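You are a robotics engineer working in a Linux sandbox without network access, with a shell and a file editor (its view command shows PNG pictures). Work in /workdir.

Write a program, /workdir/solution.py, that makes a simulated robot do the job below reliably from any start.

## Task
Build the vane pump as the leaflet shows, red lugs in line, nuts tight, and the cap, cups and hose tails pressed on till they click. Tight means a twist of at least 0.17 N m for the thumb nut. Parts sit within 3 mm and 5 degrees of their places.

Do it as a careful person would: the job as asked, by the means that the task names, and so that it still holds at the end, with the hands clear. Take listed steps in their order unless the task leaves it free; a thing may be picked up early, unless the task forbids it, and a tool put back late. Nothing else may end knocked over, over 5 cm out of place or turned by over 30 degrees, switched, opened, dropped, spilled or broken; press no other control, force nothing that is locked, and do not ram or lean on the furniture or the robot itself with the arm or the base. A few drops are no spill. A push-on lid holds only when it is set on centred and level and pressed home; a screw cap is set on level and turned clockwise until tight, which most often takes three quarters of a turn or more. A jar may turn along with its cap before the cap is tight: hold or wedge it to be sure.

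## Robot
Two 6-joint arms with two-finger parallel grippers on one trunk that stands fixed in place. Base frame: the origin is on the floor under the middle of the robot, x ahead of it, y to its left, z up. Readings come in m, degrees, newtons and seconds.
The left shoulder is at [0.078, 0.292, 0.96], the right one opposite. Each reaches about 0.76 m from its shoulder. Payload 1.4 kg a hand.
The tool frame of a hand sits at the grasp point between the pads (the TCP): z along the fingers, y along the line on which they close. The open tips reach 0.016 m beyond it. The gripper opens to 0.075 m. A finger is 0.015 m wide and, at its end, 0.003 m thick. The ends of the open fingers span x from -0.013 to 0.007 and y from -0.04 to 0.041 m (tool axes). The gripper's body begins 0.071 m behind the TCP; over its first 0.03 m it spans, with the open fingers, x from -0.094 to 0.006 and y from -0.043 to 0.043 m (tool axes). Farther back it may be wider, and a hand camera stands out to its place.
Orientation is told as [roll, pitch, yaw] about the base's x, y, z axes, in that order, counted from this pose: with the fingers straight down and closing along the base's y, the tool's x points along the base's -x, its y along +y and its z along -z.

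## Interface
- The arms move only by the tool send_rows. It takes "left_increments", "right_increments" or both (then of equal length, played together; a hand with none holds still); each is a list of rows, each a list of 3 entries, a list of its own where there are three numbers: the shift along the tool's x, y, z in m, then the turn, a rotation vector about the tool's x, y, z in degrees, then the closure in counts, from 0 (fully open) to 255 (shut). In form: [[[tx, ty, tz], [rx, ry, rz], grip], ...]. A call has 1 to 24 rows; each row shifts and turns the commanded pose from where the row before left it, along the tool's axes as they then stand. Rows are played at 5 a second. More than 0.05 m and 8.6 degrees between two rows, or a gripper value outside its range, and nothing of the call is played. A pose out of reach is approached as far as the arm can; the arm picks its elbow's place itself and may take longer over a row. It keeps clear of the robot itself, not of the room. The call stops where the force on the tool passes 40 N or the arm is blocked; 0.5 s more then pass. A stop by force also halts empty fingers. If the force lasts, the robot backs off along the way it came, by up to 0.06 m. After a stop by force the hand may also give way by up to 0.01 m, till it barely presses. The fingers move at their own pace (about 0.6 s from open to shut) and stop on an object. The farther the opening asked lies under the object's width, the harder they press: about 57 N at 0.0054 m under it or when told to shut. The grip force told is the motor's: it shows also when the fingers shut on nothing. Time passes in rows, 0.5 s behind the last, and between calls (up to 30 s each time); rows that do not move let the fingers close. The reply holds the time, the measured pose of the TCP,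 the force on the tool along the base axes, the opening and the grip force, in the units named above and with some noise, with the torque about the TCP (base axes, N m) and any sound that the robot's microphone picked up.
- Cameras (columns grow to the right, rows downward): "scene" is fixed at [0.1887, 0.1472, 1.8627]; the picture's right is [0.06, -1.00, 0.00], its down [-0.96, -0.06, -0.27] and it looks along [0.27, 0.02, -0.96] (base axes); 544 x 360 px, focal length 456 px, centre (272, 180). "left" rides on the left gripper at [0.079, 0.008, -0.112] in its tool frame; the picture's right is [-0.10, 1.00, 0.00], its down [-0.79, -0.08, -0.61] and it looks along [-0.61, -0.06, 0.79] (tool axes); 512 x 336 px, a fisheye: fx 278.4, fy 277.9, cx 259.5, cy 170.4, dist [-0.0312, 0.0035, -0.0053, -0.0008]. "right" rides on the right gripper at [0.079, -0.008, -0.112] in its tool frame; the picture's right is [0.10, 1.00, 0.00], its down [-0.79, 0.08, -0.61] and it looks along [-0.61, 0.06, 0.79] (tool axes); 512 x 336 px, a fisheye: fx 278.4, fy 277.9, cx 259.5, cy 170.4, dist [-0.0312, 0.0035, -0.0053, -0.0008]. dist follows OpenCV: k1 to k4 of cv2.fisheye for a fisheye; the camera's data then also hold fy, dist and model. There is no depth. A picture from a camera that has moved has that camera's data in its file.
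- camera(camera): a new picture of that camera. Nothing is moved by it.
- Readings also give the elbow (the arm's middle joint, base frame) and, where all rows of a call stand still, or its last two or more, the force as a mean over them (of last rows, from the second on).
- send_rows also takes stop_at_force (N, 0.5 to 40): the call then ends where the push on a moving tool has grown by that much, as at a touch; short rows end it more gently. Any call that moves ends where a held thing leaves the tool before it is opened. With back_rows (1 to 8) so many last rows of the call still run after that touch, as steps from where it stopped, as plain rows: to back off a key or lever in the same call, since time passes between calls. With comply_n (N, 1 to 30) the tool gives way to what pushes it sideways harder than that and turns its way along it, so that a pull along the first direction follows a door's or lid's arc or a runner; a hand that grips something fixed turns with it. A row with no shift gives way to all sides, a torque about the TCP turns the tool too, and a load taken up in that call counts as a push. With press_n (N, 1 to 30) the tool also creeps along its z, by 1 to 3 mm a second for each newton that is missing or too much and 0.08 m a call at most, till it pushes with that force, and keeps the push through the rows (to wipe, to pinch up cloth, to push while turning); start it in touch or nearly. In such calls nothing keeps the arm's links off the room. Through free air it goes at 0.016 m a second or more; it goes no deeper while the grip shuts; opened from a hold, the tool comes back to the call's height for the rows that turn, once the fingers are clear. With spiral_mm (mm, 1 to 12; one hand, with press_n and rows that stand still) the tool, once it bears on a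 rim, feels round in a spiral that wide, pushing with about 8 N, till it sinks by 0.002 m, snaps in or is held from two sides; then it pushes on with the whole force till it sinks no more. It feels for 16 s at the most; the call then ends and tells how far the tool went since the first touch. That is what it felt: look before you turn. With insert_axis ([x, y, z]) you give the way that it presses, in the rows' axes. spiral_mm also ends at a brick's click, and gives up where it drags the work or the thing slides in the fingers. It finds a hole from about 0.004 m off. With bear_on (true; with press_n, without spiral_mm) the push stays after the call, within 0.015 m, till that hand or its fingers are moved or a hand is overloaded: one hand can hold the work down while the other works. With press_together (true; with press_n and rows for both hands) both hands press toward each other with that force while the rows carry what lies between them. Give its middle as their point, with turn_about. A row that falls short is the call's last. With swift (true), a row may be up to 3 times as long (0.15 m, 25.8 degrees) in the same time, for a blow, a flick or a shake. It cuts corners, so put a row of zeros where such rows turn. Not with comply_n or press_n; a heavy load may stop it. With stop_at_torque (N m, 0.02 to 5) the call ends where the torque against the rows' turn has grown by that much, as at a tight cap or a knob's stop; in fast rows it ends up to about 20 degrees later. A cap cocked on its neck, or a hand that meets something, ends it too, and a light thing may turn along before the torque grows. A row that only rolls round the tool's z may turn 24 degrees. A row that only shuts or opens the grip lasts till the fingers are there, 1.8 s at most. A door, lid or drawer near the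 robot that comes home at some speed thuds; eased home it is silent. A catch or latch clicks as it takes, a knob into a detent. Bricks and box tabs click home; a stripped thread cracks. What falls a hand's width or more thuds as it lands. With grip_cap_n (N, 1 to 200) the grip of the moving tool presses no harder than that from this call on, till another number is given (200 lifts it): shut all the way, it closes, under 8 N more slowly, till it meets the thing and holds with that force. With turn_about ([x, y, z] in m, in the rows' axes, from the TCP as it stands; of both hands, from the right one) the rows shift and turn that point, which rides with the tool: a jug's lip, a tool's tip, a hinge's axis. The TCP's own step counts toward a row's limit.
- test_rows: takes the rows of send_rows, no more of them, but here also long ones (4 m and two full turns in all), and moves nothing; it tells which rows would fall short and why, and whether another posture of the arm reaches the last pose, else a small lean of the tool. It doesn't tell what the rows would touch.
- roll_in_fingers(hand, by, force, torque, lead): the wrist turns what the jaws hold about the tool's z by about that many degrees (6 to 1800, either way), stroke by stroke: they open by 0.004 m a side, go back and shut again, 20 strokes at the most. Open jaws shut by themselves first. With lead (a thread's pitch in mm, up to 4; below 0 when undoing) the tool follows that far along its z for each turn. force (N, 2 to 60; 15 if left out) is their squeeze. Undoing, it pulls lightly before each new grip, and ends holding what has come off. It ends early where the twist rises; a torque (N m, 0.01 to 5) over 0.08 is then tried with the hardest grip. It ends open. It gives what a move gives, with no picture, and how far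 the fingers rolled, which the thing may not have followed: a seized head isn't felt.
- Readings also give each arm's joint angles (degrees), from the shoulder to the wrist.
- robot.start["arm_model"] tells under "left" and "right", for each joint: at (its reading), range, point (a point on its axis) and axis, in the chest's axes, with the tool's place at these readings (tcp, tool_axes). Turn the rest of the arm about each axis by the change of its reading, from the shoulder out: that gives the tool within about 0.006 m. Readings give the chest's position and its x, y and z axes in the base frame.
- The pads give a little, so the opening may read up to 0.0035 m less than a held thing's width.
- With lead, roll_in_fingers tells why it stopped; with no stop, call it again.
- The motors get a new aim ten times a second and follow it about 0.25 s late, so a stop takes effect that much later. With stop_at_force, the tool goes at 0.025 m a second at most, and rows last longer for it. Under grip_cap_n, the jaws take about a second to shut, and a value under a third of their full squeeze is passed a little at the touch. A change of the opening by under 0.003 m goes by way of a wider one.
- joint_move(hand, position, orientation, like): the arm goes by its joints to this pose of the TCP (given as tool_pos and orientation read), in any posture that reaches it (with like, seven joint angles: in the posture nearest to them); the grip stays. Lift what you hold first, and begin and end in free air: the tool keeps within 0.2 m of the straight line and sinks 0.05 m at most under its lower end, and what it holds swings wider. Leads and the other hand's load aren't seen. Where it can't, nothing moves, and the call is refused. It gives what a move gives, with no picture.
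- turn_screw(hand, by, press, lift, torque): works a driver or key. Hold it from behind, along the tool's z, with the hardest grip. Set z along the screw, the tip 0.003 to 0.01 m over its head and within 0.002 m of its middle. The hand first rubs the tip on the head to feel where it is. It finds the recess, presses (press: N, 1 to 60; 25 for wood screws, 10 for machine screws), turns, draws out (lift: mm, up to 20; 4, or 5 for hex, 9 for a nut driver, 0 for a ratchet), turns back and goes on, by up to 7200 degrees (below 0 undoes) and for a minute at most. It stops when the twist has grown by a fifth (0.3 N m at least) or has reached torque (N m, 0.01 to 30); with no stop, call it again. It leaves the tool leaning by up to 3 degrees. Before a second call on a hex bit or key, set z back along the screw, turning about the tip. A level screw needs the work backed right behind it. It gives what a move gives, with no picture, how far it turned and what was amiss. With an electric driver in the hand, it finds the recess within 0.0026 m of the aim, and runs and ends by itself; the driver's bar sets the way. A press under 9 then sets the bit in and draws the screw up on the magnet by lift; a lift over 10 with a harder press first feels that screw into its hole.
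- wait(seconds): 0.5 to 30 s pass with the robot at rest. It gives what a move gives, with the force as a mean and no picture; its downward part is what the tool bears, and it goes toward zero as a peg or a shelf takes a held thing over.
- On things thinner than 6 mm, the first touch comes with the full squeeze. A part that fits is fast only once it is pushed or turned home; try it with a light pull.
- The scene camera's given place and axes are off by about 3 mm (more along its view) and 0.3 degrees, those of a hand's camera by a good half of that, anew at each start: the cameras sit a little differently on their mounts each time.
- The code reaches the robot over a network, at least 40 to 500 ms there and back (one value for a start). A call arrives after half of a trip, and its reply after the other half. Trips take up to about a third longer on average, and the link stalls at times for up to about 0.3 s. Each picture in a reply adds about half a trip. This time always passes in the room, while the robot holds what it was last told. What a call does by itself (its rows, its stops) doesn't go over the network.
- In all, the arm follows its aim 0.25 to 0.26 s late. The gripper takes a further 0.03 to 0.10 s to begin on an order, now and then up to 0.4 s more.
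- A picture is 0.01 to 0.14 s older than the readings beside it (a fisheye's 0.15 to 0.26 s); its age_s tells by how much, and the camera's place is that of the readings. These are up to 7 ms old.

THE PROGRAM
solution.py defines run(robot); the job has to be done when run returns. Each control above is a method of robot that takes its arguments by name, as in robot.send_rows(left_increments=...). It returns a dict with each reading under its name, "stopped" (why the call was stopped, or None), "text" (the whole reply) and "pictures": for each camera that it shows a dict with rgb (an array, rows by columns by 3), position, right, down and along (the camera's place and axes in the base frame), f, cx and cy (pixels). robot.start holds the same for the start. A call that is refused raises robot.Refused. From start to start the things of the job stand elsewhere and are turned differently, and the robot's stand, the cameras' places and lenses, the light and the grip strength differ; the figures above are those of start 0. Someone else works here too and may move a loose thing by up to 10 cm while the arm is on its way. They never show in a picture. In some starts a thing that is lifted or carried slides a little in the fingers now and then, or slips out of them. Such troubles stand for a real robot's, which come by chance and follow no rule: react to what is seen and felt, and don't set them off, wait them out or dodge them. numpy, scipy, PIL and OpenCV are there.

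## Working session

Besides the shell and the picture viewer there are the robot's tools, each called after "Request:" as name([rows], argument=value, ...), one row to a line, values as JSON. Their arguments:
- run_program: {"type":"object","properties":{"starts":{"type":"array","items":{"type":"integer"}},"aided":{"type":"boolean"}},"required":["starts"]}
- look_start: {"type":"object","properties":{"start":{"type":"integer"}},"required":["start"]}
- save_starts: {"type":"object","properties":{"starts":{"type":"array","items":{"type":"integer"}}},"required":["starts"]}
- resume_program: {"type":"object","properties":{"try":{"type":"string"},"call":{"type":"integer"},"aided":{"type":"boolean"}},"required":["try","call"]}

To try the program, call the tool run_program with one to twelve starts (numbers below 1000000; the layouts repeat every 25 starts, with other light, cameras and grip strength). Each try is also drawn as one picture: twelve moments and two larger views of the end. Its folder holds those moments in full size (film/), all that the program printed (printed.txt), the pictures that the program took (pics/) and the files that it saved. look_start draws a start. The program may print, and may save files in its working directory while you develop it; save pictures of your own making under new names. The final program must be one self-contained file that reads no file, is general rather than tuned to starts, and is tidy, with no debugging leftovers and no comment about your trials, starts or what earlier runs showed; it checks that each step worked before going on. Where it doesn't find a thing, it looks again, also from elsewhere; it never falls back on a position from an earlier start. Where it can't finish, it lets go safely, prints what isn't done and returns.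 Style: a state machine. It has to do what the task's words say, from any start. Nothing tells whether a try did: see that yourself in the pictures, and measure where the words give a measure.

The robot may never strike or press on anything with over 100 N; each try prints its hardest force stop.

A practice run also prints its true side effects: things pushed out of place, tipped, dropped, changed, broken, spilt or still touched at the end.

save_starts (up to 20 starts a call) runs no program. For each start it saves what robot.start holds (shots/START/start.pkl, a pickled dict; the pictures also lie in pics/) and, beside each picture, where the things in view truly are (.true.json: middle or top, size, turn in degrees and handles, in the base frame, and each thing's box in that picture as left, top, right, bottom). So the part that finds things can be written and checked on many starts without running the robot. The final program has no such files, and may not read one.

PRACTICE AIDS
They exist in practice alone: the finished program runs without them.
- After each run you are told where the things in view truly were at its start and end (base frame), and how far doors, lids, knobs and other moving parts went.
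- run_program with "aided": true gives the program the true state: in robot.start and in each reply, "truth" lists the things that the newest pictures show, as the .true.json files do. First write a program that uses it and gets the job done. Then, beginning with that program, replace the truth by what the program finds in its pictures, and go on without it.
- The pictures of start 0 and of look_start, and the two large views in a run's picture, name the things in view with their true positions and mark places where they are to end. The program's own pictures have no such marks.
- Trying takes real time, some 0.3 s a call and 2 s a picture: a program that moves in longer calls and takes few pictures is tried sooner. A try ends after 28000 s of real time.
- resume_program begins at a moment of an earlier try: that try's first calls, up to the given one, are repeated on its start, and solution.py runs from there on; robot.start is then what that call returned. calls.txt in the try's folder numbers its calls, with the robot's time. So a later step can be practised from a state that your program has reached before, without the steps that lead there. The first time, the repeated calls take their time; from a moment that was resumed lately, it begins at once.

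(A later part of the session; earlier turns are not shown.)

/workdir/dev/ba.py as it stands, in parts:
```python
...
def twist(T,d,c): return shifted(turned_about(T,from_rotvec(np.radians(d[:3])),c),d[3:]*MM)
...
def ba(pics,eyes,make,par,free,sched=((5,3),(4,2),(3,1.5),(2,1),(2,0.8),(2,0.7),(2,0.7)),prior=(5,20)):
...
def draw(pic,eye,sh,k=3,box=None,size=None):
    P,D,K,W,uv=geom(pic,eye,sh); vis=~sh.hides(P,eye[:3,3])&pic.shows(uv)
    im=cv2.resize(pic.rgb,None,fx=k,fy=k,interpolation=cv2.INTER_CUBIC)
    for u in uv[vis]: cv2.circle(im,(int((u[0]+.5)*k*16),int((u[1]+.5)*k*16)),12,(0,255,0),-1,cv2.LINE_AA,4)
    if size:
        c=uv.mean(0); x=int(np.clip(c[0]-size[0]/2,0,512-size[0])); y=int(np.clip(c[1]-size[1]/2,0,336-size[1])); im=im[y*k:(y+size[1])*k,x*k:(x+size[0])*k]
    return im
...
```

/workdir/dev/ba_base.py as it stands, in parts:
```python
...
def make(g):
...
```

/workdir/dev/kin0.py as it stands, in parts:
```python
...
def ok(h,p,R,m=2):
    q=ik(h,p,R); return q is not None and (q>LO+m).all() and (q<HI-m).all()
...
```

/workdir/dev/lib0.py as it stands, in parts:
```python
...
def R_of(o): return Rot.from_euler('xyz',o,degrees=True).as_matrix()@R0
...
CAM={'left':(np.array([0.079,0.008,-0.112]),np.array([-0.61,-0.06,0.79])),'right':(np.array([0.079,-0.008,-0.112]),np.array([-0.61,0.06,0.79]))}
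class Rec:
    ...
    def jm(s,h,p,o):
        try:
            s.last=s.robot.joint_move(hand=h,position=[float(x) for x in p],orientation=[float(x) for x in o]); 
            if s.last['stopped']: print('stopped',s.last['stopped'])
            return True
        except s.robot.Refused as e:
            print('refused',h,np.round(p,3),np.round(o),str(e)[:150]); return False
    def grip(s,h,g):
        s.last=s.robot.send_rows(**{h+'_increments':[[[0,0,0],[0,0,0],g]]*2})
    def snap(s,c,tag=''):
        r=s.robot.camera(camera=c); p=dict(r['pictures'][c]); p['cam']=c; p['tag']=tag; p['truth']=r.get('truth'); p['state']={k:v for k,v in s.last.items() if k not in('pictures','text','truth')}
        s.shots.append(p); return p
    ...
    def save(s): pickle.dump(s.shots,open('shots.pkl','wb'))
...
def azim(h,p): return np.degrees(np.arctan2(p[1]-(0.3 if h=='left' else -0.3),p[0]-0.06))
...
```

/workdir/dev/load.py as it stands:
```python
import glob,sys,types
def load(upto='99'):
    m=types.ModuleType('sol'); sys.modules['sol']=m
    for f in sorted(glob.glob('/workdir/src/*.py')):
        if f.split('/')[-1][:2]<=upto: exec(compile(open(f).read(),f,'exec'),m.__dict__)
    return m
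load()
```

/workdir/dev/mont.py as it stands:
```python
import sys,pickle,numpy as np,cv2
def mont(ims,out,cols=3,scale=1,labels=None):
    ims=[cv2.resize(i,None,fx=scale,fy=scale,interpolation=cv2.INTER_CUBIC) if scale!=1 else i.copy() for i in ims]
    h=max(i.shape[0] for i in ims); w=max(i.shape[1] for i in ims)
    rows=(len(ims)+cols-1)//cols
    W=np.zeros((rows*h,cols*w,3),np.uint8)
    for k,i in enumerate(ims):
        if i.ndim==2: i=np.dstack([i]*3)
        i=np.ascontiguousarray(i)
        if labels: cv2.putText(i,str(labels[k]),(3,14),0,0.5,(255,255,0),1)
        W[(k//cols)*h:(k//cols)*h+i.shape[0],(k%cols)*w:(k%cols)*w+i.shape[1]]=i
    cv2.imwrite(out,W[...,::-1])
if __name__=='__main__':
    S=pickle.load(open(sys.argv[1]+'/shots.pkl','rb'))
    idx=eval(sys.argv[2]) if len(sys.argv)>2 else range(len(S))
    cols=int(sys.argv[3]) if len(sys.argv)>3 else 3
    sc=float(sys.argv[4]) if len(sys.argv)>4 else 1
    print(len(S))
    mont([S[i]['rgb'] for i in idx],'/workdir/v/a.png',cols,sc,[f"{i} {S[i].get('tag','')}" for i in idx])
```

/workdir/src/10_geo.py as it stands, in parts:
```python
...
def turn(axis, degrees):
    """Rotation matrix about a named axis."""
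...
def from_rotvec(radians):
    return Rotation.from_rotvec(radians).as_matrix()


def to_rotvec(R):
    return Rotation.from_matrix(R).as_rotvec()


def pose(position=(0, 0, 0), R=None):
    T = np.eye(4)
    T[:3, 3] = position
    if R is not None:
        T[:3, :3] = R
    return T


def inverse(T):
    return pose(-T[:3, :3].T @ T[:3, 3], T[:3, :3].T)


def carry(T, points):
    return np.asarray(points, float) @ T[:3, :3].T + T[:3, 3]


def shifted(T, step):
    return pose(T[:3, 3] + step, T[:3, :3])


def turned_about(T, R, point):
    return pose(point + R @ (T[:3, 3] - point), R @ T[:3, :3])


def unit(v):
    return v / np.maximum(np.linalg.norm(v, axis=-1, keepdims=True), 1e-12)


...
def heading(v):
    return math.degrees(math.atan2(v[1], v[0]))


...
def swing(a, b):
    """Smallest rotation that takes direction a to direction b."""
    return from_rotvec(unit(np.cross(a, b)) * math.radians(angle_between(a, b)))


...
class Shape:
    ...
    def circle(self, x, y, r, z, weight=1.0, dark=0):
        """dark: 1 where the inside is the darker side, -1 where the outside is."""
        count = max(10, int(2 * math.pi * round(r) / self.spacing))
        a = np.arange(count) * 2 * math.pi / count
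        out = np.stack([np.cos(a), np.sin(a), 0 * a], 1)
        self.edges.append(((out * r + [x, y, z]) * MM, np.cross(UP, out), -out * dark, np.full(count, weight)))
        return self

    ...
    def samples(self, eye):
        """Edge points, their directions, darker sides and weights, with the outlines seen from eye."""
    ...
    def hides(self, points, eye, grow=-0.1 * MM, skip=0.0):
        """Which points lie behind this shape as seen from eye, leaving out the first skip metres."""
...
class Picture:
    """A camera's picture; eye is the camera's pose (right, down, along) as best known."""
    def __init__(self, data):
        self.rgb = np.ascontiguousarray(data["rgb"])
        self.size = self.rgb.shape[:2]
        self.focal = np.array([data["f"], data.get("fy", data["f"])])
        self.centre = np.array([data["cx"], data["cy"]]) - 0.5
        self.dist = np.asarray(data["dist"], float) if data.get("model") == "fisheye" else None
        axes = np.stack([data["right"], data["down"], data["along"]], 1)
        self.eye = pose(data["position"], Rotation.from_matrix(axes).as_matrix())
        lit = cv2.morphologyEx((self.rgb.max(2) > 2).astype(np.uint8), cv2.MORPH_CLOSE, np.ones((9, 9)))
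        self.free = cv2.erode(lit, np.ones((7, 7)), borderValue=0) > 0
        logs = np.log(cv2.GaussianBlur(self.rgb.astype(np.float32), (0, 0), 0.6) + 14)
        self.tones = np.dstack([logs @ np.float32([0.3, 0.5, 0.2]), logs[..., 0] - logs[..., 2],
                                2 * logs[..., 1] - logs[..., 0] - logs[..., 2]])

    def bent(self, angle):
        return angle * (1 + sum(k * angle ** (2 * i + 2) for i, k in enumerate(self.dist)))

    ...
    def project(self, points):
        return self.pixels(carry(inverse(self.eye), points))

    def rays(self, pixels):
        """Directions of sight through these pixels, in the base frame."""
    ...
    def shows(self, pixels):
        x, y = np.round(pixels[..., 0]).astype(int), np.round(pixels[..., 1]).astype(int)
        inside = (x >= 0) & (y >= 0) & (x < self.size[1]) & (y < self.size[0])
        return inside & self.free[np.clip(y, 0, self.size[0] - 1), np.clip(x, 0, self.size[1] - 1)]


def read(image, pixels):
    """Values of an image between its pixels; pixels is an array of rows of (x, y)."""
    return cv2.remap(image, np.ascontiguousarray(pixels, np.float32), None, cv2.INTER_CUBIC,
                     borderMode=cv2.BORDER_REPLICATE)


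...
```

```bash
cd /workdir/dev; python3 - <<'E'
import load; from sol import *
import pickle
from mont import mont; from lib0 import R_of
S=pickle.load(open('../runs/009_start14/shots.pkl','rb')); print([(i,s['tag'][:6],len(s['truth'])) for i,s in enumerate(S)])
ims=[]
for s in S[:3]:
    p=Picture(s); T=pose(s['state']['left_tool_pos'],R_of(s['state']['left_orientation']))
    k=3; im=cv2.resize((255*(p.rgb/255)**0.6).astype(np.uint8),None,fx=k,fy=k,interpolation=cv2.INTER_CUBIC)
    for a in range(-10,13,2):
        for z in range(-16,4,2):
            P=[a*.01,0,z*.01] if s is S[0] else [0,a*.01,z*.01]
            u=(p.project(carry(T,P))+.5)*k; cv2.circle(im,tuple(u.astype(int)),2 if a or z else 4,(0,255,0) if a and z else (255,0,0),-1)
    c=(p.project(T[:3,3])*k).astype(int); x=max(c[0]-300,0); y=max(c[1]-520,0)
    ims.append(im[y:y+640,x:x+640])
mont(ims,'../v/a.png',3,0.85)
mont([s['rgb'] for s in S[4:15]],'../v/b.png',3)
E
```

```text
[(0, 'grippe', 16), (1, 'grippe', 16), (2, 'grippe', 16), (3, 'scene', 16), (4, 'survey', 16), (5, 'survey', 16), (6, 'survey', 16), (7, 'survey', 16), (8, 'survey', 16), (9, 'survey', 16), (10, 'survey', 16), (11, 'survey', 16), (12, 'survey', 16), (13, 'survey', 16), (14, 'survey', 16), (15, 'carbon', 16), (16, 'carbon', 16), (17, 'carbon', 16), (18, 'carbon', 16), (19, 'ball b', 16), (20, 'ball b', 16), (21, 'ball b', 16), (22, 'cylind', 16), (23, 'cylind', 16), (24, 'cylind', 16), (25, 'cylind', 16), (26, 'blue h', 16), (27, 'blue h', 16), (28, 'blue h', 16), (29, 'blue h', 16), (30, 'end pl', 16), (31, 'end pl', 16), (32, 'thumb ', 16), (33, 'thumb ', 16), (34, 'thumb ', 16), (35, 'red ho', 16), (36, 'red ho', 16), (37, 'red ho', 16), (38, 'red ho', 16), (39, 'dowel ', 16), (40, 'dowel ', 16), (41, 'dowel ', 16), (42, 'dowel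 ', 16), (43, 'felt f', 16)]
```

View /workdir/v/a.png

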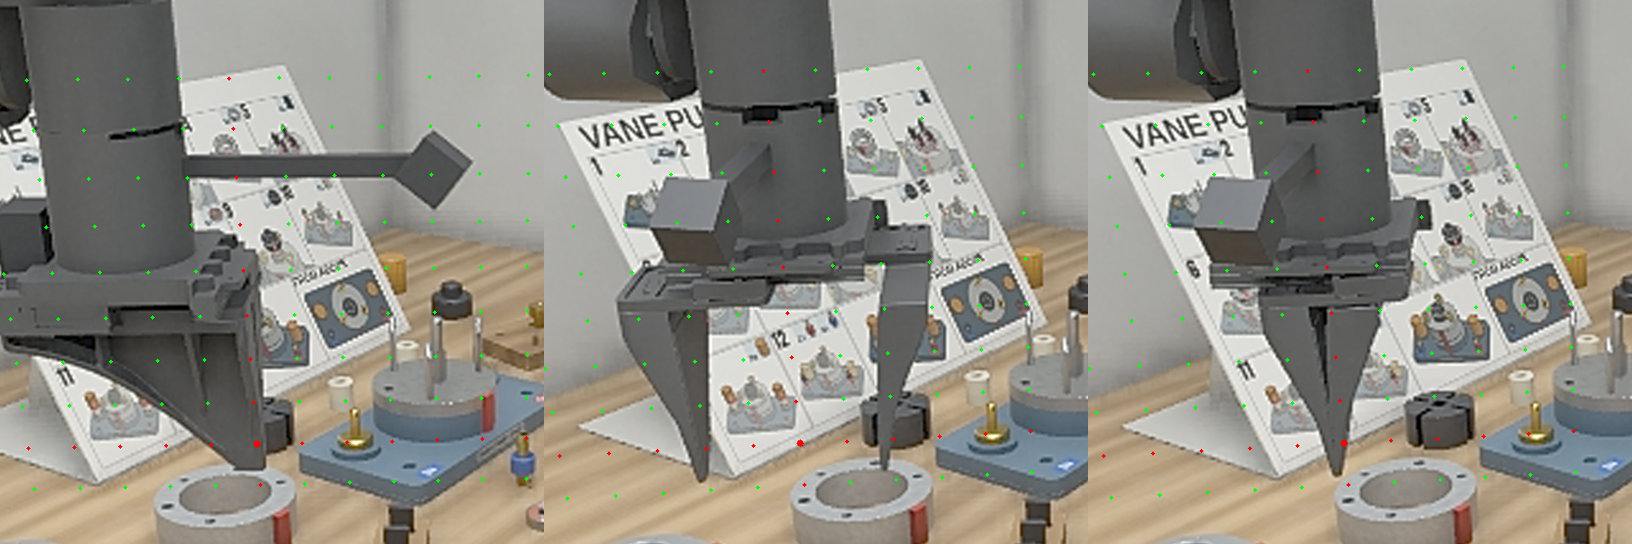

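View /workdir/v/b.png

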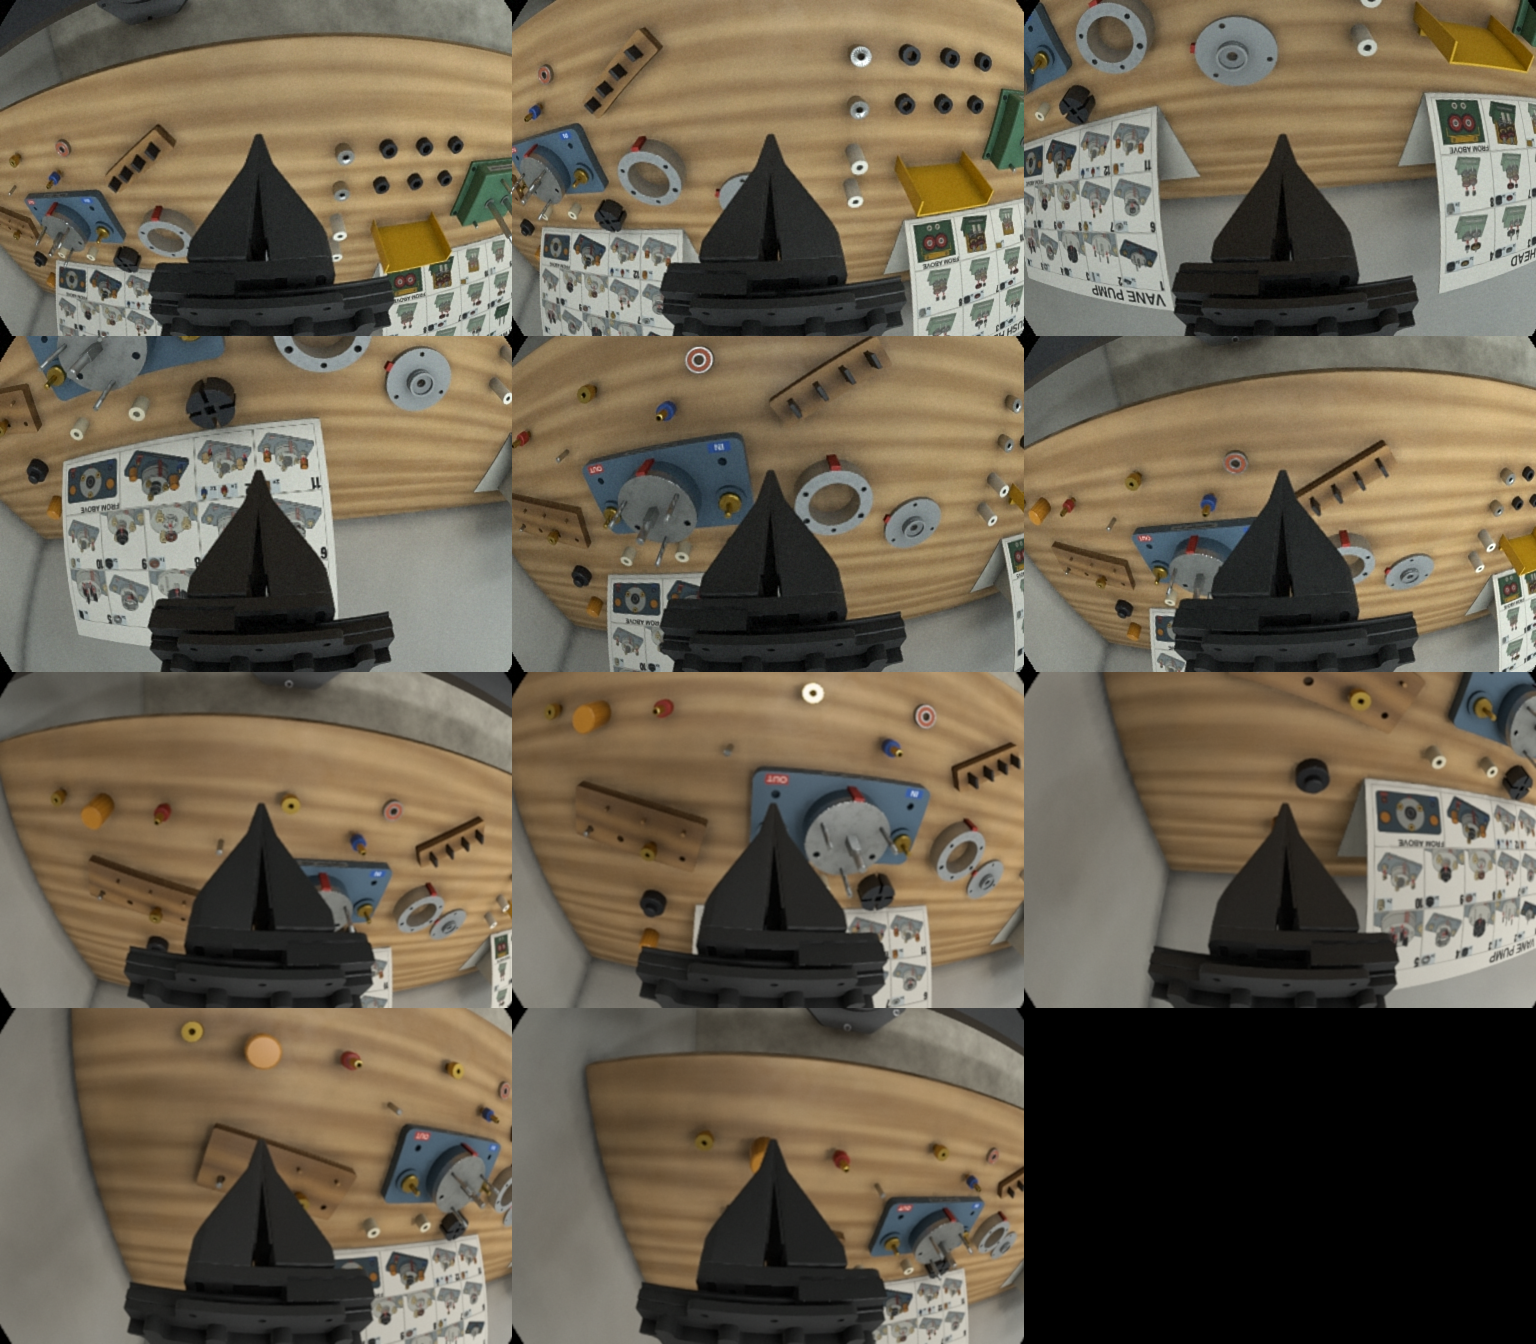

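```bash
cd /workdir/dev; python3 - <<'E'
import load; from sol import *
import pickle
from mont import mont
S=pickle.load(open('../runs/009_start14/shots.pkl','rb'))
ims=[]
for i in (15,16,17,19,20,21,22,23,24,26,27,29,30,31,32,33,34,35,36,38,39,40,42,43):
    s=S[i]; big=s['tag'][:3] in('cyl','end','car')
    w=90 if big else 45
    im=s['rgb'][max(0,140-w-(0 if big else -8)):140+w+(0 if big else 8),260-w:260+w]
    ims.append(cv2.resize(np.ascontiguousarray(im[::-1,::-1]),(270,270),interpolation=cv2.INTER_CUBIC))
mont(ims,'../v/a.png',6,1)
E
```

```text
(no output)
```

View /workdir/v/a.png

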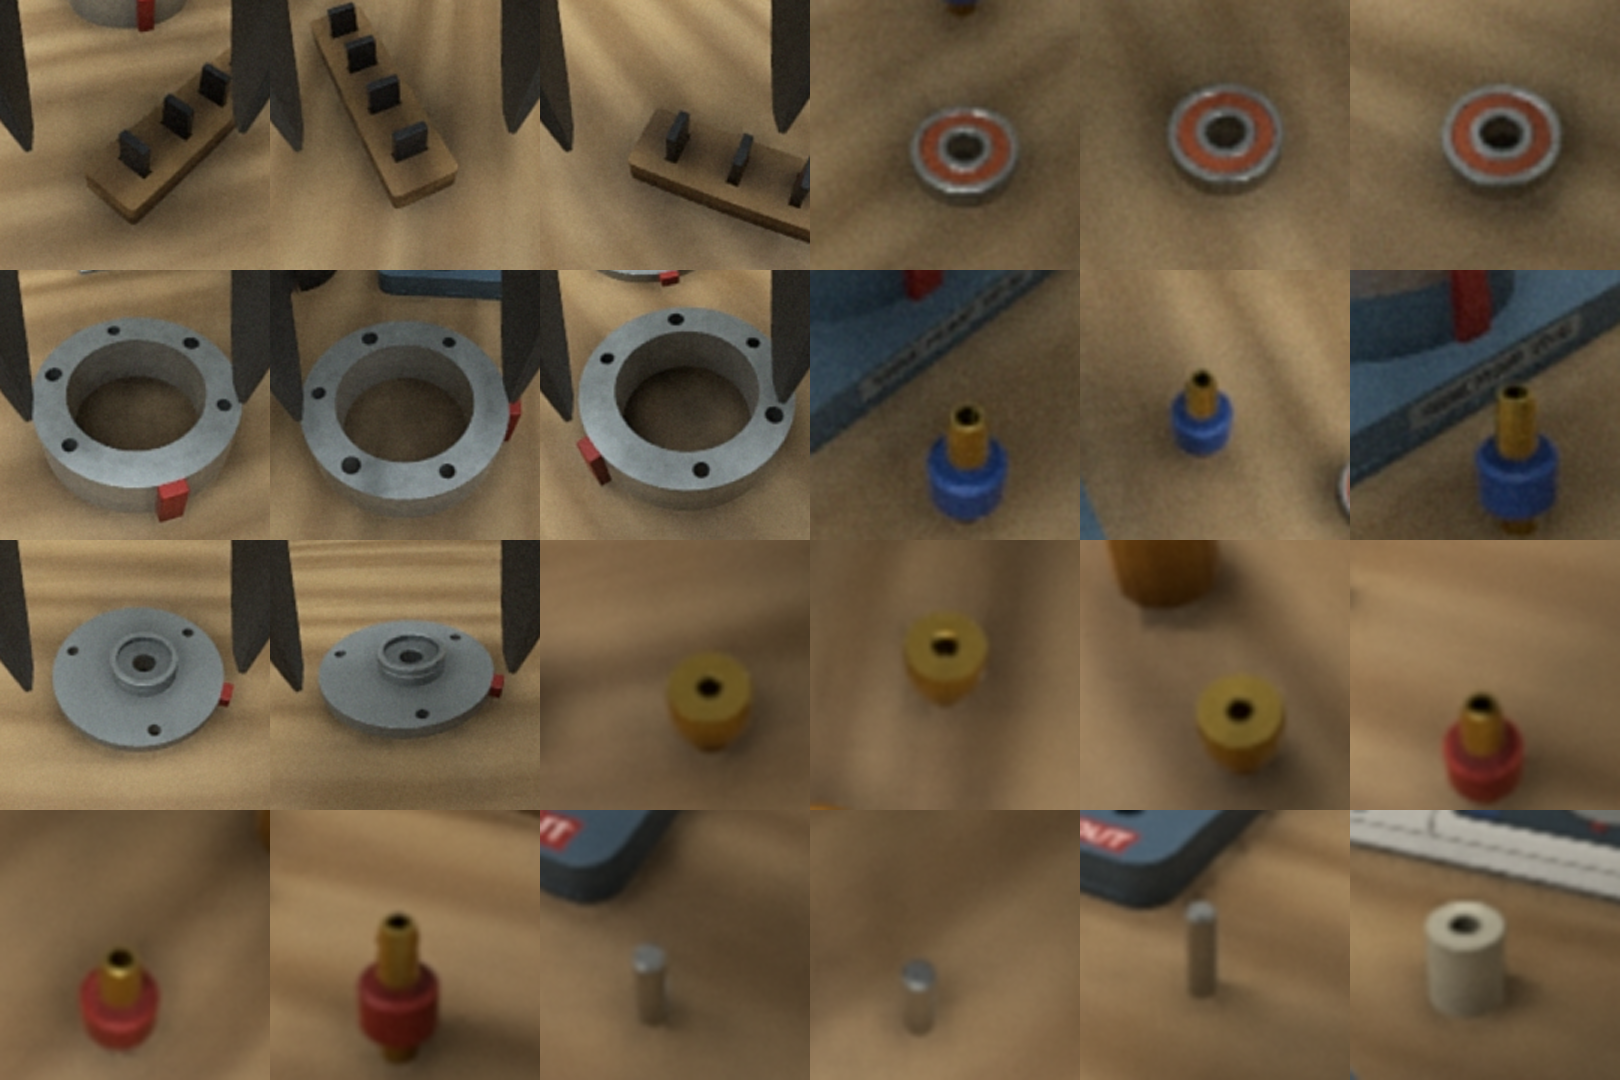

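```bash
cd /workdir; cat > solution.py <<'E'
import sys,os; sys.path.insert(0,'/workdir/dev')
from lib0 import *
def run(robot):
    s=int(os.getcwd().split('start')[-1].split('_')[0]); B={8:(0.447,-0.012),9:(0.451,0.004),3:(0.447,-0.05),7:(0.505,-0.005)}[s%25]; B=np.array([*B,0.77])
    r=Rec(robot); rng=np.random.default_rng(s)
    for h,sg in (('left',1),('right',-1)):
        r.jm(h,[0.27,0.42*sg,0.98],[0,0,0]); r.grip(h,255)
    r.snap('scene','scene')
    for h,sg in (('left',1),('right',-1)):
        n=0
        while n<26:
            o=[rng.uniform(-15,15)*(n%3==0),rng.uniform(-35,15),azim(h,B)+rng.uniform(-110,110)]
            R=R_of(o); c,a=CAM[h]
            p=B-R@(c+(a+np.array([0.79,0,0.61])*rng.uniform(0.0,0.35)+np.array([0,1,0])*rng.uniform(-.6,.6))*rng.uniform(0.19,0.36))
            cam=p+R@c
            if not ok(h,p,R,3) or p[2]<0.875 or cam[2]<0.92 or cam[0]<0.2 or p[0]>0.55 or p[0]<0.25: continue
            if r.jm(h,p,o):
                r.last=robot.wait(seconds=0.6); q=r.snap(h,'cal'); q['cmd']=(p,o); n+=1
        r.jm(h,[0.27,0.42*sg,0.98],[0,0,0])
    r.save()
E
```

```text
(no output)
```

Request:
run_program(starts=[8,9,7], aided=true)

```text
start 8: the program ran to its end; ended at 190 s after 163 calls; force stops 0; side effects: none; picture: runs/010_start8/film.png
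truly, at the start (base frame, m): slotted rotor middle [0.29, 0.149, 0.755], turned -122.0 degrees; cylinder ring middle [0.506, 0.204, 0.755], turned 42.0 degrees; end plate middle [0.534, 0.39, 0.75], turned 58.0 degrees; carbon vane middle [0.314, 0.379, 0.763], turned 19.0 degrees; carbon vane middle [0.324, 0.349, 0.763], turned 19.0 degrees; carbon vane middle [0.335, 0.319, 0.763], turned 19.0 degrees; carbon vane middle [0.346, 0.288, 0.763], turned 19.0 degrees; dowel pin middle [0.615, 0.005, 0.754], turned -174.0 degrees; dowel pin middle [0.669, -0.3, 0.754], turned -12.0 degrees; ball bearing middle [0.28, -0.211, 0.744], turned 62.0 degrees; felt filter middle [0.338, 0.023, 0.753], turned 67.0 degrees; felt filter middle [0.595, -0.118, 0.753], turned 33.0 degrees; thumb nut middle [0.545, 0.089, 0.752], turned -124.0 degrees; thumb nut middle [0.429, -0.227, 0.752], turned -114.0 degrees; thumb nut middle [0.548, -0.313, 0.752], turned 117.0 degrees; blue hose tail middle [0.599, -0.252, 0.761], turned 88.0 degrees
truly, at the end (base frame, m): slotted rotor middle [0.29, 0.149, 0.755], turned -122.0 degrees; cylinder ring middle [0.506, 0.204, 0.755], turned 42.0 degrees; end plate middle [0.534, 0.39, 0.75], turned 58.0 degrees; carbon vane middle [0.314, 0.379, 0.763], turned 19.0 degrees; carbon vane middle [0.324, 0.349, 0.763], turned 19.0 degrees; carbon vane middle [0.335, 0.319, 0.763], turned 19.0 degrees; carbon vane middle [0.346, 0.288, 0.763], turned 19.0 degrees; dowel pin middle [0.615, 0.005, 0.754], turned -174.0 degrees; ball bearing middle [0.28, -0.211, 0.744], turned 62.0 degrees; felt filter middle [0.338, 0.023, 0.753], turned 67.0 degrees; felt filter middle [0.595, -0.118, 0.753], turned 33.0 degrees; thumb nut middle [0.545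, 0.089, 0.752], turned -124.0 degrees; thumb nut middle [0.429, -0.227, 0.752], turned -114.0 degrees; thumb nut middle [0.548, -0.313, 0.752], turned 117.0 degrees; blue hose tail middle [0.599, -0.252, 0.761], turned 88.0 degrees; red hose tail middle [0.279, -0.109, 0.761], turned -148.0 degrees

start 9: the program ran to its end; ended at 176 s after 163 calls; force stops 0; side effects: none; picture: runs/010_start9/film.png
truly, at the start (base frame, m): slotted rotor middle [0.282, 0.24, 0.755], turned 1.0 degrees; cylinder ring middle [0.609, 0.381, 0.755], turned -126.0 degrees; end plate middle [0.251, 0.387, 0.75], turned 167.0 degrees; carbon vane middle [0.496, 0.424, 0.763], turned -9.0 degrees; carbon vane middle [0.49, 0.392, 0.763], turned -9.0 degrees; carbon vane middle [0.485, 0.36, 0.763], turned -9.0 degrees; carbon vane middle [0.48, 0.329, 0.763], turned -9.0 degrees; dowel pin middle [0.277, -0.307, 0.754], turned -72.0 degrees; dowel pin middle [0.482, -0.25, 0.754], turned 40.0 degrees; ball bearing middle [0.291, 0.03, 0.744], turned -56.0 degrees; felt filter middle [0.249, -0.074, 0.753], turned 69.0 degrees; felt filter middle [0.562, -0.128, 0.753], turned -25.0 degrees; thumb nut middle [0.349, 0.064, 0.752], turned -39.0 degrees; thumb nut middle [0.612, -0.138, 0.752], turned 75.0 degrees; thumb nut middle [0.593, -0.229, 0.752], turned 145.0 degrees; blue hose tail middle [0.599, -0.337, 0.761], turned -89.0 degrees
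truly, at the end (base frame, m): slotted rotor middle [0.282, 0.24, 0.755], turned 1.0 degrees; cylinder ring middle [0.609, 0.381, 0.755], turned -126.0 degrees; end plate middle [0.251, 0.387, 0.75], turned 167.0 degrees; carbon vane middle [0.496, 0.424, 0.763], turned -9.0 degrees; carbon vane middle [0.49, 0.392, 0.763], turned -9.0 degrees; carbon vane middle [0.485, 0.36, 0.763], turned -9.0 degrees; carbon vane middle [0.48, 0.329, 0.763], turned -9.0 degrees; dowel pin middle [0.277, -0.307, 0.754], turned -72.0 degrees; dowel pin middle [0.482, -0.25, 0.754], turned 40.0 degrees; ball bearing middle [0.291, 0.03, 0.744], turned -56.0 degrees; felt filter middle [0.249, -0.074, 0.753], turned 69.0 degrees; felt filter middle [0.562, -0.128, 0.753], turned -25.0 degrees; thumb nut middle [0.349, 0.064, 0.752], turned -39.0 degrees; thumb nut middle [0.612, -0.138, 0.752], turned 75.0 degrees; thumb nut middle [0.593, -0.229, 0.752], turned 145.0 degrees; blue hose tail middle [0.599, -0.337, 0.761], turned -89.0 degrees

start 7: the program ran to its end; ended at 183 s after 163 calls; force stops 0; side effects: none; picture: runs/010_start7/film.png
truly, at the start (base frame, m): slotted rotor middle [0.413, 0.169, 0.755], turned 88.0 degrees; cylinder ring middle [0.573, 0.182, 0.755], turned 89.0 degrees; end plate middle [0.517, 0.352, 0.75], turned 126.0 degrees; carbon vane middle [0.389, 0.35, 0.763], turned -22.0 degrees; carbon vane middle [0.377, 0.32, 0.763], turned -22.0 degrees; carbon vane middle [0.365, 0.291, 0.763], turned -22.0 degrees; carbon vane middle [0.353, 0.261, 0.763], turned -22.0 degrees; dowel pin middle [0.516, -0.278, 0.754], turned 31.0 degrees; ball bearing middle [0.613, -0.144, 0.744], turned 7.0 degrees; felt filter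 middle [0.355, -0.118, 0.753], turned -31.0 degrees; felt filter middle [0.657, -0.374, 0.753], turned -53.0 degrees; thumb nut middle [0.381, -0.033, 0.752], turned -33.0 degrees; thumb nut middle [0.354, 0.066, 0.752], turned 95.0 degrees; thumb nut middle [0.442, -0.211, 0.769], turned -167.0 degrees; red hose tail middle [0.401, -0.424, 0.761], turned 0.0 degrees; bearing cap middle [0.327, -0.259, 0.757], turned -105.0 degrees
truly, at the end (base frame, m): slotted rotor middle [0.413, 0.169, 0.755], turned 88.0 degrees; cylinder ring middle [0.573, 0.182, 0.755], turned 89.0 degrees; end plate middle [0.517, 0.352, 0.75], turned 126.0 degrees; carbon vane middle [0.389, 0.35, 0.763], turned -22.0 degrees; carbon vane middle [0.377, 0.32, 0.763], turned -22.0 degrees; carbon vane middle [0.365, 0.291, 0.763], turned -22.0 degrees; carbon vane middle [0.353, 0.261, 0.763], turned -22.0 degrees; dowel pin middle [0.65, -0.142, 0.754], turned -161.0 degrees; dowel pin middle [0.516, -0.278, 0.754], turned 31.0 degrees; ball bearing middle [0.613, -0.144, 0.744], turned 7.0 degrees; felt filter middle [0.355, -0.118, 0.753], turned -31.0 degrees; felt filter middle [0.657, -0.374, 0.753], turned -53.0 degrees; thumb nut middle [0.381, -0.033, 0.752], turned -33.0 degrees; thumb nut middle [0.354, 0.066, 0.752], turned 95.0 degrees; thumb nut middle [0.442, -0.211, 0.769], turned -167.0 degrees; blue hose tail middle [0.706, -0.331, 0.761], turned 69.0 degrees
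```

```bash
cd /workdir; python3 - <<'E'
s=open('src/10_geo.py').read()
a=s.index("        logs = np.log("); b=s.index("    def bent(")
s=s[:a]+'''        smooth = cv2.GaussianBlur(self.rgb.astype(np.float32), (0, 0), 0.6)
        self.tones = smooth @ np.float32([[0.3, 1, -1], [0.5, 0, 2], [0.2, -1, -1]])
        self.edge_maps = None

'''+s[b:]
a=s.index("def read(image")
s=s[:a]+'''    def hide(self, points, margin):
        """Leaves the convex outline of these points out of all measuring."""
        hull = cv2.convexHull(np.clip(np.round(self.project(points)), -2000, 2000).astype(np.int32))
        mask = cv2.fillConvexPoly(np.zeros(self.size, np.uint8), hull, 1)
        cv2.polylines(mask, [hull], True, 1, 2 * margin + 1)
        self.free = self.free & (mask == 0)

    def edges(self):
        """How clearly an edge runs through each pixel, for eight directions of its normal."""
        if self.edge_maps is None:
            gx, gy = (cv2.Sobel(self.tones, -1, *d) / 8 / (self.tones[..., :1] + 30) for d in ((1, 0), (0, 1)))
            xx, xy, yy = (gx * gx).sum(2), (gx * gy).sum(2), (gy * gy).sum(2)
            self.edge_maps = []
            for a in np.arange(8) * math.pi / 8:
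                across = (xx - yy) * math.cos(2 * a) + 2 * xy * math.sin(2 * a)
                clear = np.clip(across / (xx + yy + 0.04 ** 2), 0, 1) ** 3
                self.edge_maps.append(clear.astype(np.float32))
        return self.edge_maps


def read(image, pixels):
    """Values of an image between its pixels; pixels is an array of rows of (x, y)."""
    return cv2.remap(image, np.ascontiguousarray(pixels, np.float32), None, cv2.INTER_CUBIC,
                     borderMode=cv2.BORDER_REPLICATE)


# ---------------------------------------------------------------- fitting shapes to edges

def edge_offsets(picture, pixels, normals, dark, reach):
    """Colour steps across each edge point: their offsets in pixels and their strengths."""
    s = np.arange(-reach - 1, reach + 1.01, 0.5)
    along = normals[:, ::-1] * [-1, 1]
    line = pixels[:, None] + s[:, None] * normals[:, None]
    tones = sum(read(picture.tones, line + k * along[:, None]) for k in (-1, 0, 1)) / 3
    slope = tones[:, 2:] - tones[:, :-2]
    strength = np.where(slope[..., 0] * dark[:, None] > 0, 0, np.linalg.norm(slope, axis=2))
    a, b, c = strength[:, :-2], strength[:, 1:-1], strength[:, 2:]
    peak = (b >= a) & (b > c)
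    offsets = s[2:-2] + np.where(peak, 0.25 * (a - c) / np.minimum(a - 2 * b + c, -1e-9), 0)
    return offsets, np.where(peak, b / (tones[:, 2:-2, 0] + 30), 0)


def visible_edges(picture, shape, T, blockers=()):
    """The shape's edge points that nothing hides, in its own frame."""
    eye = carry(inverse(T), picture.eye[:3, 3])
    points, runs, dark, weights = shape.samples(eye)
    keep = ~shape.hides(points, eye) & ~shape.hides(points, eye, 0.8 * MM, 8 * MM)
    for other, place in blockers:
        into = inverse(place)
        keep &= ~other.hides(carry(into @ T, points), carry(into, picture.eye[:3, 3]), 1.2 * MM)
    return points[keep], runs[keep], dark[keep], weights[keep]


def edge_pixels(picture, T, points, runs, dark):
    pixels = picture.project(carry(T, points))
    normals = unit(picture.project(carry(T, points + runs * 1e-4)) - pixels)[:, ::-1] * [1, -1]
    return pixels, normals, np.sign(((picture.project(carry(T, points + dark * 1e-4)) - pixels) * normals).sum(1))


def best_shifts(picture, shape, T, reach, blockers=(), count=1, blur=1.0):
    """Turns of the shape about the camera that lay its edges best on the picture's: (score, pose)."""
    points, runs, dark, weights = visible_edges(picture, shape, T, blockers)
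    pixels, normals, _ = edge_pixels(picture, T, points, runs, dark)
    bins = np.round(np.arctan2(normals[:, 1], normals[:, 0]) * 8 / math.pi).astype(int) % 8
    maps = [np.pad(np.where(picture.free, m, 0.15), 2 * reach, constant_values=0.15) for m in picture.edges()]
    score = np.zeros((2 * reach + 1,) * 2, np.float32)
    for (x, y), k, weight in zip(np.round(pixels).astype(int) + reach, bins, weights):
        if 0 <= x < picture.size[1] + 2 * reach and 0 <= y < picture.size[0] + 2 * reach:
            score += weight * maps[k][y:y + 2 * reach + 1, x:x + 2 * reach + 1]
    score = cv2.GaussianBlur(score, (0, 0), blur) / max(weights.sum(), 1)
    peaks = np.argwhere(score >= cv2.dilate(score, np.ones((5, 5))))
    peaks = peaks[np.argsort(-score[tuple(peaks.T)])][:count]
    middle = pixels.mean(0) if len(pixels) else picture.centre
    return [(float(score[y, x]), turned_about(T, swing(picture.rays(middle), picture.rays(
        middle + [x - reach, y - reach])), picture.eye[:3, 3])) for y, x in peaks]


def spread(turns, slides, axes=np.eye(3)):
    """Covariance of a pose from its deviations in degrees about and mm along these axes."""
    root = np.kron(np.eye(2), axes) * np.r_[turns, slides]
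    return root @ root.T + 1e-8 * np.eye(6)


def twisted(T, twist, pivot):
    return shifted(turned_about(T, from_rotvec(np.radians(twist[:3])), pivot), twist[3:] * MM)


def twist_between(A, B, pivot):
    """The turn (degrees) about the pivot and the shift (mm) that take pose A to pose B."""
    D = B @ inverse(A)
    return np.r_[np.degrees(to_rotvec(D[:3, :3])), (carry(D, pivot) - pivot) / MM]


class Fit:
    """A shape's pose, fitted to a picture's edges, given an expected pose and its spread about a pivot."""

    def __init__(self, picture, shape, expected, covariance, pivot=None, start=None, blockers=(), reach=4):
        self.pivot = expected[:3, 3] if pivot is None else pivot
        self.pose = expected if start is None else start
        self.support = self.seen = self.surprise = 0.0
        prior = self.information = np.linalg.inv(covariance)
        widths = [w for w in (8, 6, 4, 3) if w <= reach] + [2, 2, 1.5, 1.5]
        for step, width in enumerate(widths):
            if step % 3 == 0:
                points, runs, dark, weights = visible_edges(picture, shape, self.pose, blockers)
            if len(points) < 4:
                return
            pixels, normals, darker = edge_pixels(picture, self.pose, points, runs, dark)
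            offsets, strength = edge_offsets(picture, pixels, normals, darker, math.ceil(width))
            pick = (np.sqrt(np.minimum(strength, 0.2)) * np.exp(-(offsets / width) ** 2)).argmax(1)[:, None]
            offsets, strength = (np.take_along_axis(v, pick, 1)[:, 0] for v in (offsets, strength))
            shown = weights * picture.shows(pixels)
            clear = np.clip((strength - 0.015) / 0.06, 0, 1)
            rates = np.stack([((picture.project(carry(twisted(self.pose, d, self.pivot), points)) - pixels)
                               * normals).sum(1) for d in np.eye(6) * 0.01], 1) / 0.01
            away = twist_between(expected, self.pose, self.pivot)
            change = np.zeros(6)
            for _ in range(3):
                left = offsets - rates @ change
                trust = shown * clear / (1 + (left / (0.3 * width)) ** 2) / 0.8
                self.information = prior + rates.T @ (rates * trust[:, None])
                change = np.linalg.solve(self.information, rates.T @ (trust * offsets) - prior @ away)
            self.pose = twisted(self.pose, change, self.pivot)
            self.seen = float(shown.sum())
            self.support = float((shown * clear * np.exp(-(left / 0.9) ** 2)).sum() / max(self.seen, 1))
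            self.surprise = math.sqrt((away + change) @ prior @ (away + change))
'''
open('src/10_geo.py','w').write(s)
E
cat > dev/ba_base2.py <<'E'
from ba import *
from ba_base import make,par
from lib0 import R_of
par.update(x0=-62.85,x1=55.9,y1=110.2,zp=16,zh=48.5,px=-35.9,py=84.5,pr=4.7,R=40,Rs=40,dr=4,fx=14,fr0=18,fz0=19.8,fr1=13.2,fz1=27,fr2=3.5,fz2=49.5,lx0=-60,lx1=-48.2,lw=12.5,sr=2.5,zs=94.3,ecc=-3.3,sq=5,zq=75,shr=4.6,zsh=101,lug=-53.2,lugw=5.8,lugz=47.5)
FING=[(16,3,-9),(0,6,-22),(-15,12,-37),(-40,25,-80),(-50,30,-94)]
def fingers(pic,T,w,m=5):
    for s in (1,-1):
        sec=[np.array([[x,s*y,z] for x in (7,x0) for y in (w/2/MM,w/2/MM+t)])*MM for z,t,x0 in FING]
        for a,b in zip(sec,sec[1:]): pic.hide(carry(T,np.r_[a,b]),m)
    for y0 in range(-60,60,20): pic.hide(carry(T,np.array([[x,y,z] for x in (9,-94) for y in (y0,y0+20) for z in (-47,-100)])*MM),m)
def pic_of(s):
    p=Picture(s); h=s['cam']
    if h!='scene':
        p.tool=pose(s['state'][h+'_tool_pos'],R_of(s['state'][h+'_orientation'])); fingers(p,p.tool,s['state'][h+'_gripper_width'])
    return p
def locate(p,sh,B,reach=40):
    c=[]
    for a in (-4,-2,0,2,4):
        T=turned_about(B,turn('z',a),B[:3,3]); c+=best_shifts(p,sh,T,reach,blur=1.5)
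    c.sort(key=lambda x:-x[0])
    f=[Fit(p,sh,B,spread([4]*3,[15]*3),p.eye[:3,3],T,reach=6) for sc,T in c[:3]]
    f=max(f,key=lambda f:f.support)
    return Fit(p,sh,B,spread([4]*3,[15]*3),p.eye[:3,3],f.pose,reach=4)
if __name__=='__main__':
    import time
    sh=make(par); out={}; allp=[];alle=[]
    for s,b in {8:(0.447,-0.012),9:(0.451,0.004),7:(0.505,-0.005)}.items():
        S=pickle.load(open(f'/workdir/runs/010_start{s}/shots.pkl','rb')); p=Picture(S[0]); B=pose([*b,TABLE])
        T=best_shifts(p,sh,B,8)[0][1]; f=Fit(p,sh,B,spread([.01,.01,2],[10,10,.01]),None,T); B=f.pose; print(s,B[:3,3],heading(B[:,0]),f.support)
        t=time.time(); L=[]
        for x in S[1:]:
            p=pic_of(x); f=locate(p,sh,B); e=inverse(f.pose)@p.eye; L.append((p,e,f.support,f.seen,x))
        print(time.time()-t,np.round([l[2] for l in L],2))
        out[s]=(B,L)
    good=[l for s in out for l in out[s][1] if l[2]>0.55 and l[3]>400]
    good.sort(key=lambda l:np.linalg.norm(l[1][:3,3])); good=good[:50]
    par,eyes=ba([l[0] for l in good],[l[1] for l in good],make,par,list(par),((3,1.5),(3,1.5),(2,1),(2,0.8),(2,0.7),(2,0.7)))
    sh=make(par); D={}
    for s,(B,L) in out.items():
        D[s]=[]
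        for p,e,sup,seen,x in L:
            f=Fit(p,sh,B,spread([4]*3,[15]*3),p.eye[:3,3],p.eye@inverse(e),reach=3)
            D[s].append(dict(h=x['cam'],read=p.eye,true=B@inverse(f.pose)@p.eye,info=f.information,sup=f.support,seen=f.seen,state=x['state'],tool=p.tool,cmd=x['cmd'],B=B))
    pickle.dump(D,open('cal.pkl','wb'))
    L=out[8][1]; ims=[]
    for l in L[:3]+L[30:33]:
        l[0].rgb=l[0].rgb.copy(); l[0].rgb[cv2.morphologyEx(l[0].free.astype(np.uint8),cv2.MORPH_GRADIENT,np.ones((2,2)))>0]=(255,0,255); ims.append(draw(l[0],l[1],sh,1))
    mont(ims,'/workdir/v/a.png',3)
E
cd dev; time python3 ba_base2.py
```

```text
8 [ 0.44662353 -0.01283219  0.74000015] 0.42471068892855157 0.5333422991994429
22.89790630340576 [0.79 0.68 0.75 0.74 0.77 0.64 0.73 0.79 0.79 0.68 0.71 0.8  0.73 0.77
 0.62 0.77 0.76 0.77 0.8  0.72 0.75 0.68 0.77 0.75 0.78 0.66 0.82 0.8
 0.8  0.8  0.81 0.78 0.81 0.77 0.84 0.85 0.8  0.82 0.83 0.82 0.82 0.82
 0.8  0.81 0.75 0.81 0.82 0.8  0.8  0.81 0.78 0.81]
9 [0.45267746 0.03569957 0.74000003] 0.5323284165688036 0.32866970214360397
19.524430990219116 [0.82 0.76 0.81 0.78 0.74 0.77 0.78 0.78 0.78 0.78 0.52 0.82 0.73 0.51
 0.76 0.77 0.78 0.75 0.77 0.76 0.76 0.72 0.74 0.78 0.75 0.75 0.79 0.85
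 0.8  0.79 0.82 0.81 0.78 0.79 0.78 0.72 0.81 0.82 0.55 0.8  0.81 0.81
 0.81 0.8  0.81 0.78 0.81 0.8  0.82 0.81 0.81 0.81]
7 [ 0.50874177 -0.00517014  0.74000019] 0.18416903254883843 0.5485028349240682
19.03549814224243 [0.81 0.73 0.78 0.82 0.79 0.79 0.82 0.74 0.81 0.73 0.78 0.72 0.77 0.79
 0.76 0.74 0.75 0.7  0.76 0.49 0.66 0.79 0.8  0.77 0.77 0.43 0.78 0.79
 0.77 0.79 0.78 0.78 0.77 0.8  0.82 0.79 0.81 0.78 0.81 0.8  0.78 0.77
 0.76 0.76 0.82 0.77 0.78 0.8  0.8  0.8  0.81 0.8 ]
x0=-63.07(0.02) x1=56.00(0.03) y1=110.49(0.02) zp=16.77(0.04) zh=49.23(0.04) px=-36.17(0.03) py=84.69(0.02) pr=4.93(0.02) R=39.96(0.03) Rs=39.95(0.01) dr=3.80(0.02) fx=13.91(0.02) fr0=19.07(0.02) fz0=22.50(0.05) fr1=13.12(0.01) fz1=28.36(0.05) fr2=3.60(0.02) fz2=49.98(0.06) lx0=-60.19(0.03) lx1=-48.27(0.02) lw=12.61(0.02) sr=2.75(0.01) zs=94.83(0.06) ecc=-3.37(0.02) sq=5.12(0.01) zq=75.76(0.09) shr=4.73(0.02) zsh=101.40(0.06) lug=-53.59(0.03) lugw=5.63(0.02) lugz=48.15(0.08)
rms [0.25 0.24 0.25 0.21 0.29 0.27 0.31 0.3  0.17 0.24 0.26 0.25 0.21 0.2
 0.21 0.19 0.21 0.21 0.19 0.26 0.22 0.34 0.19 0.25 0.21 0.26 0.25 0.2
 0.19 0.23 0.21 0.23 0.26 0.19 0.24 0.27 0.26 0.22 0.2  0.27 0.27 0.26
 0.22 0.27 0.3  0.25 0.26 0.22 0.24 0.24]
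real	1m20.373s
user	1m28.291s
sys	0m2.564s
```

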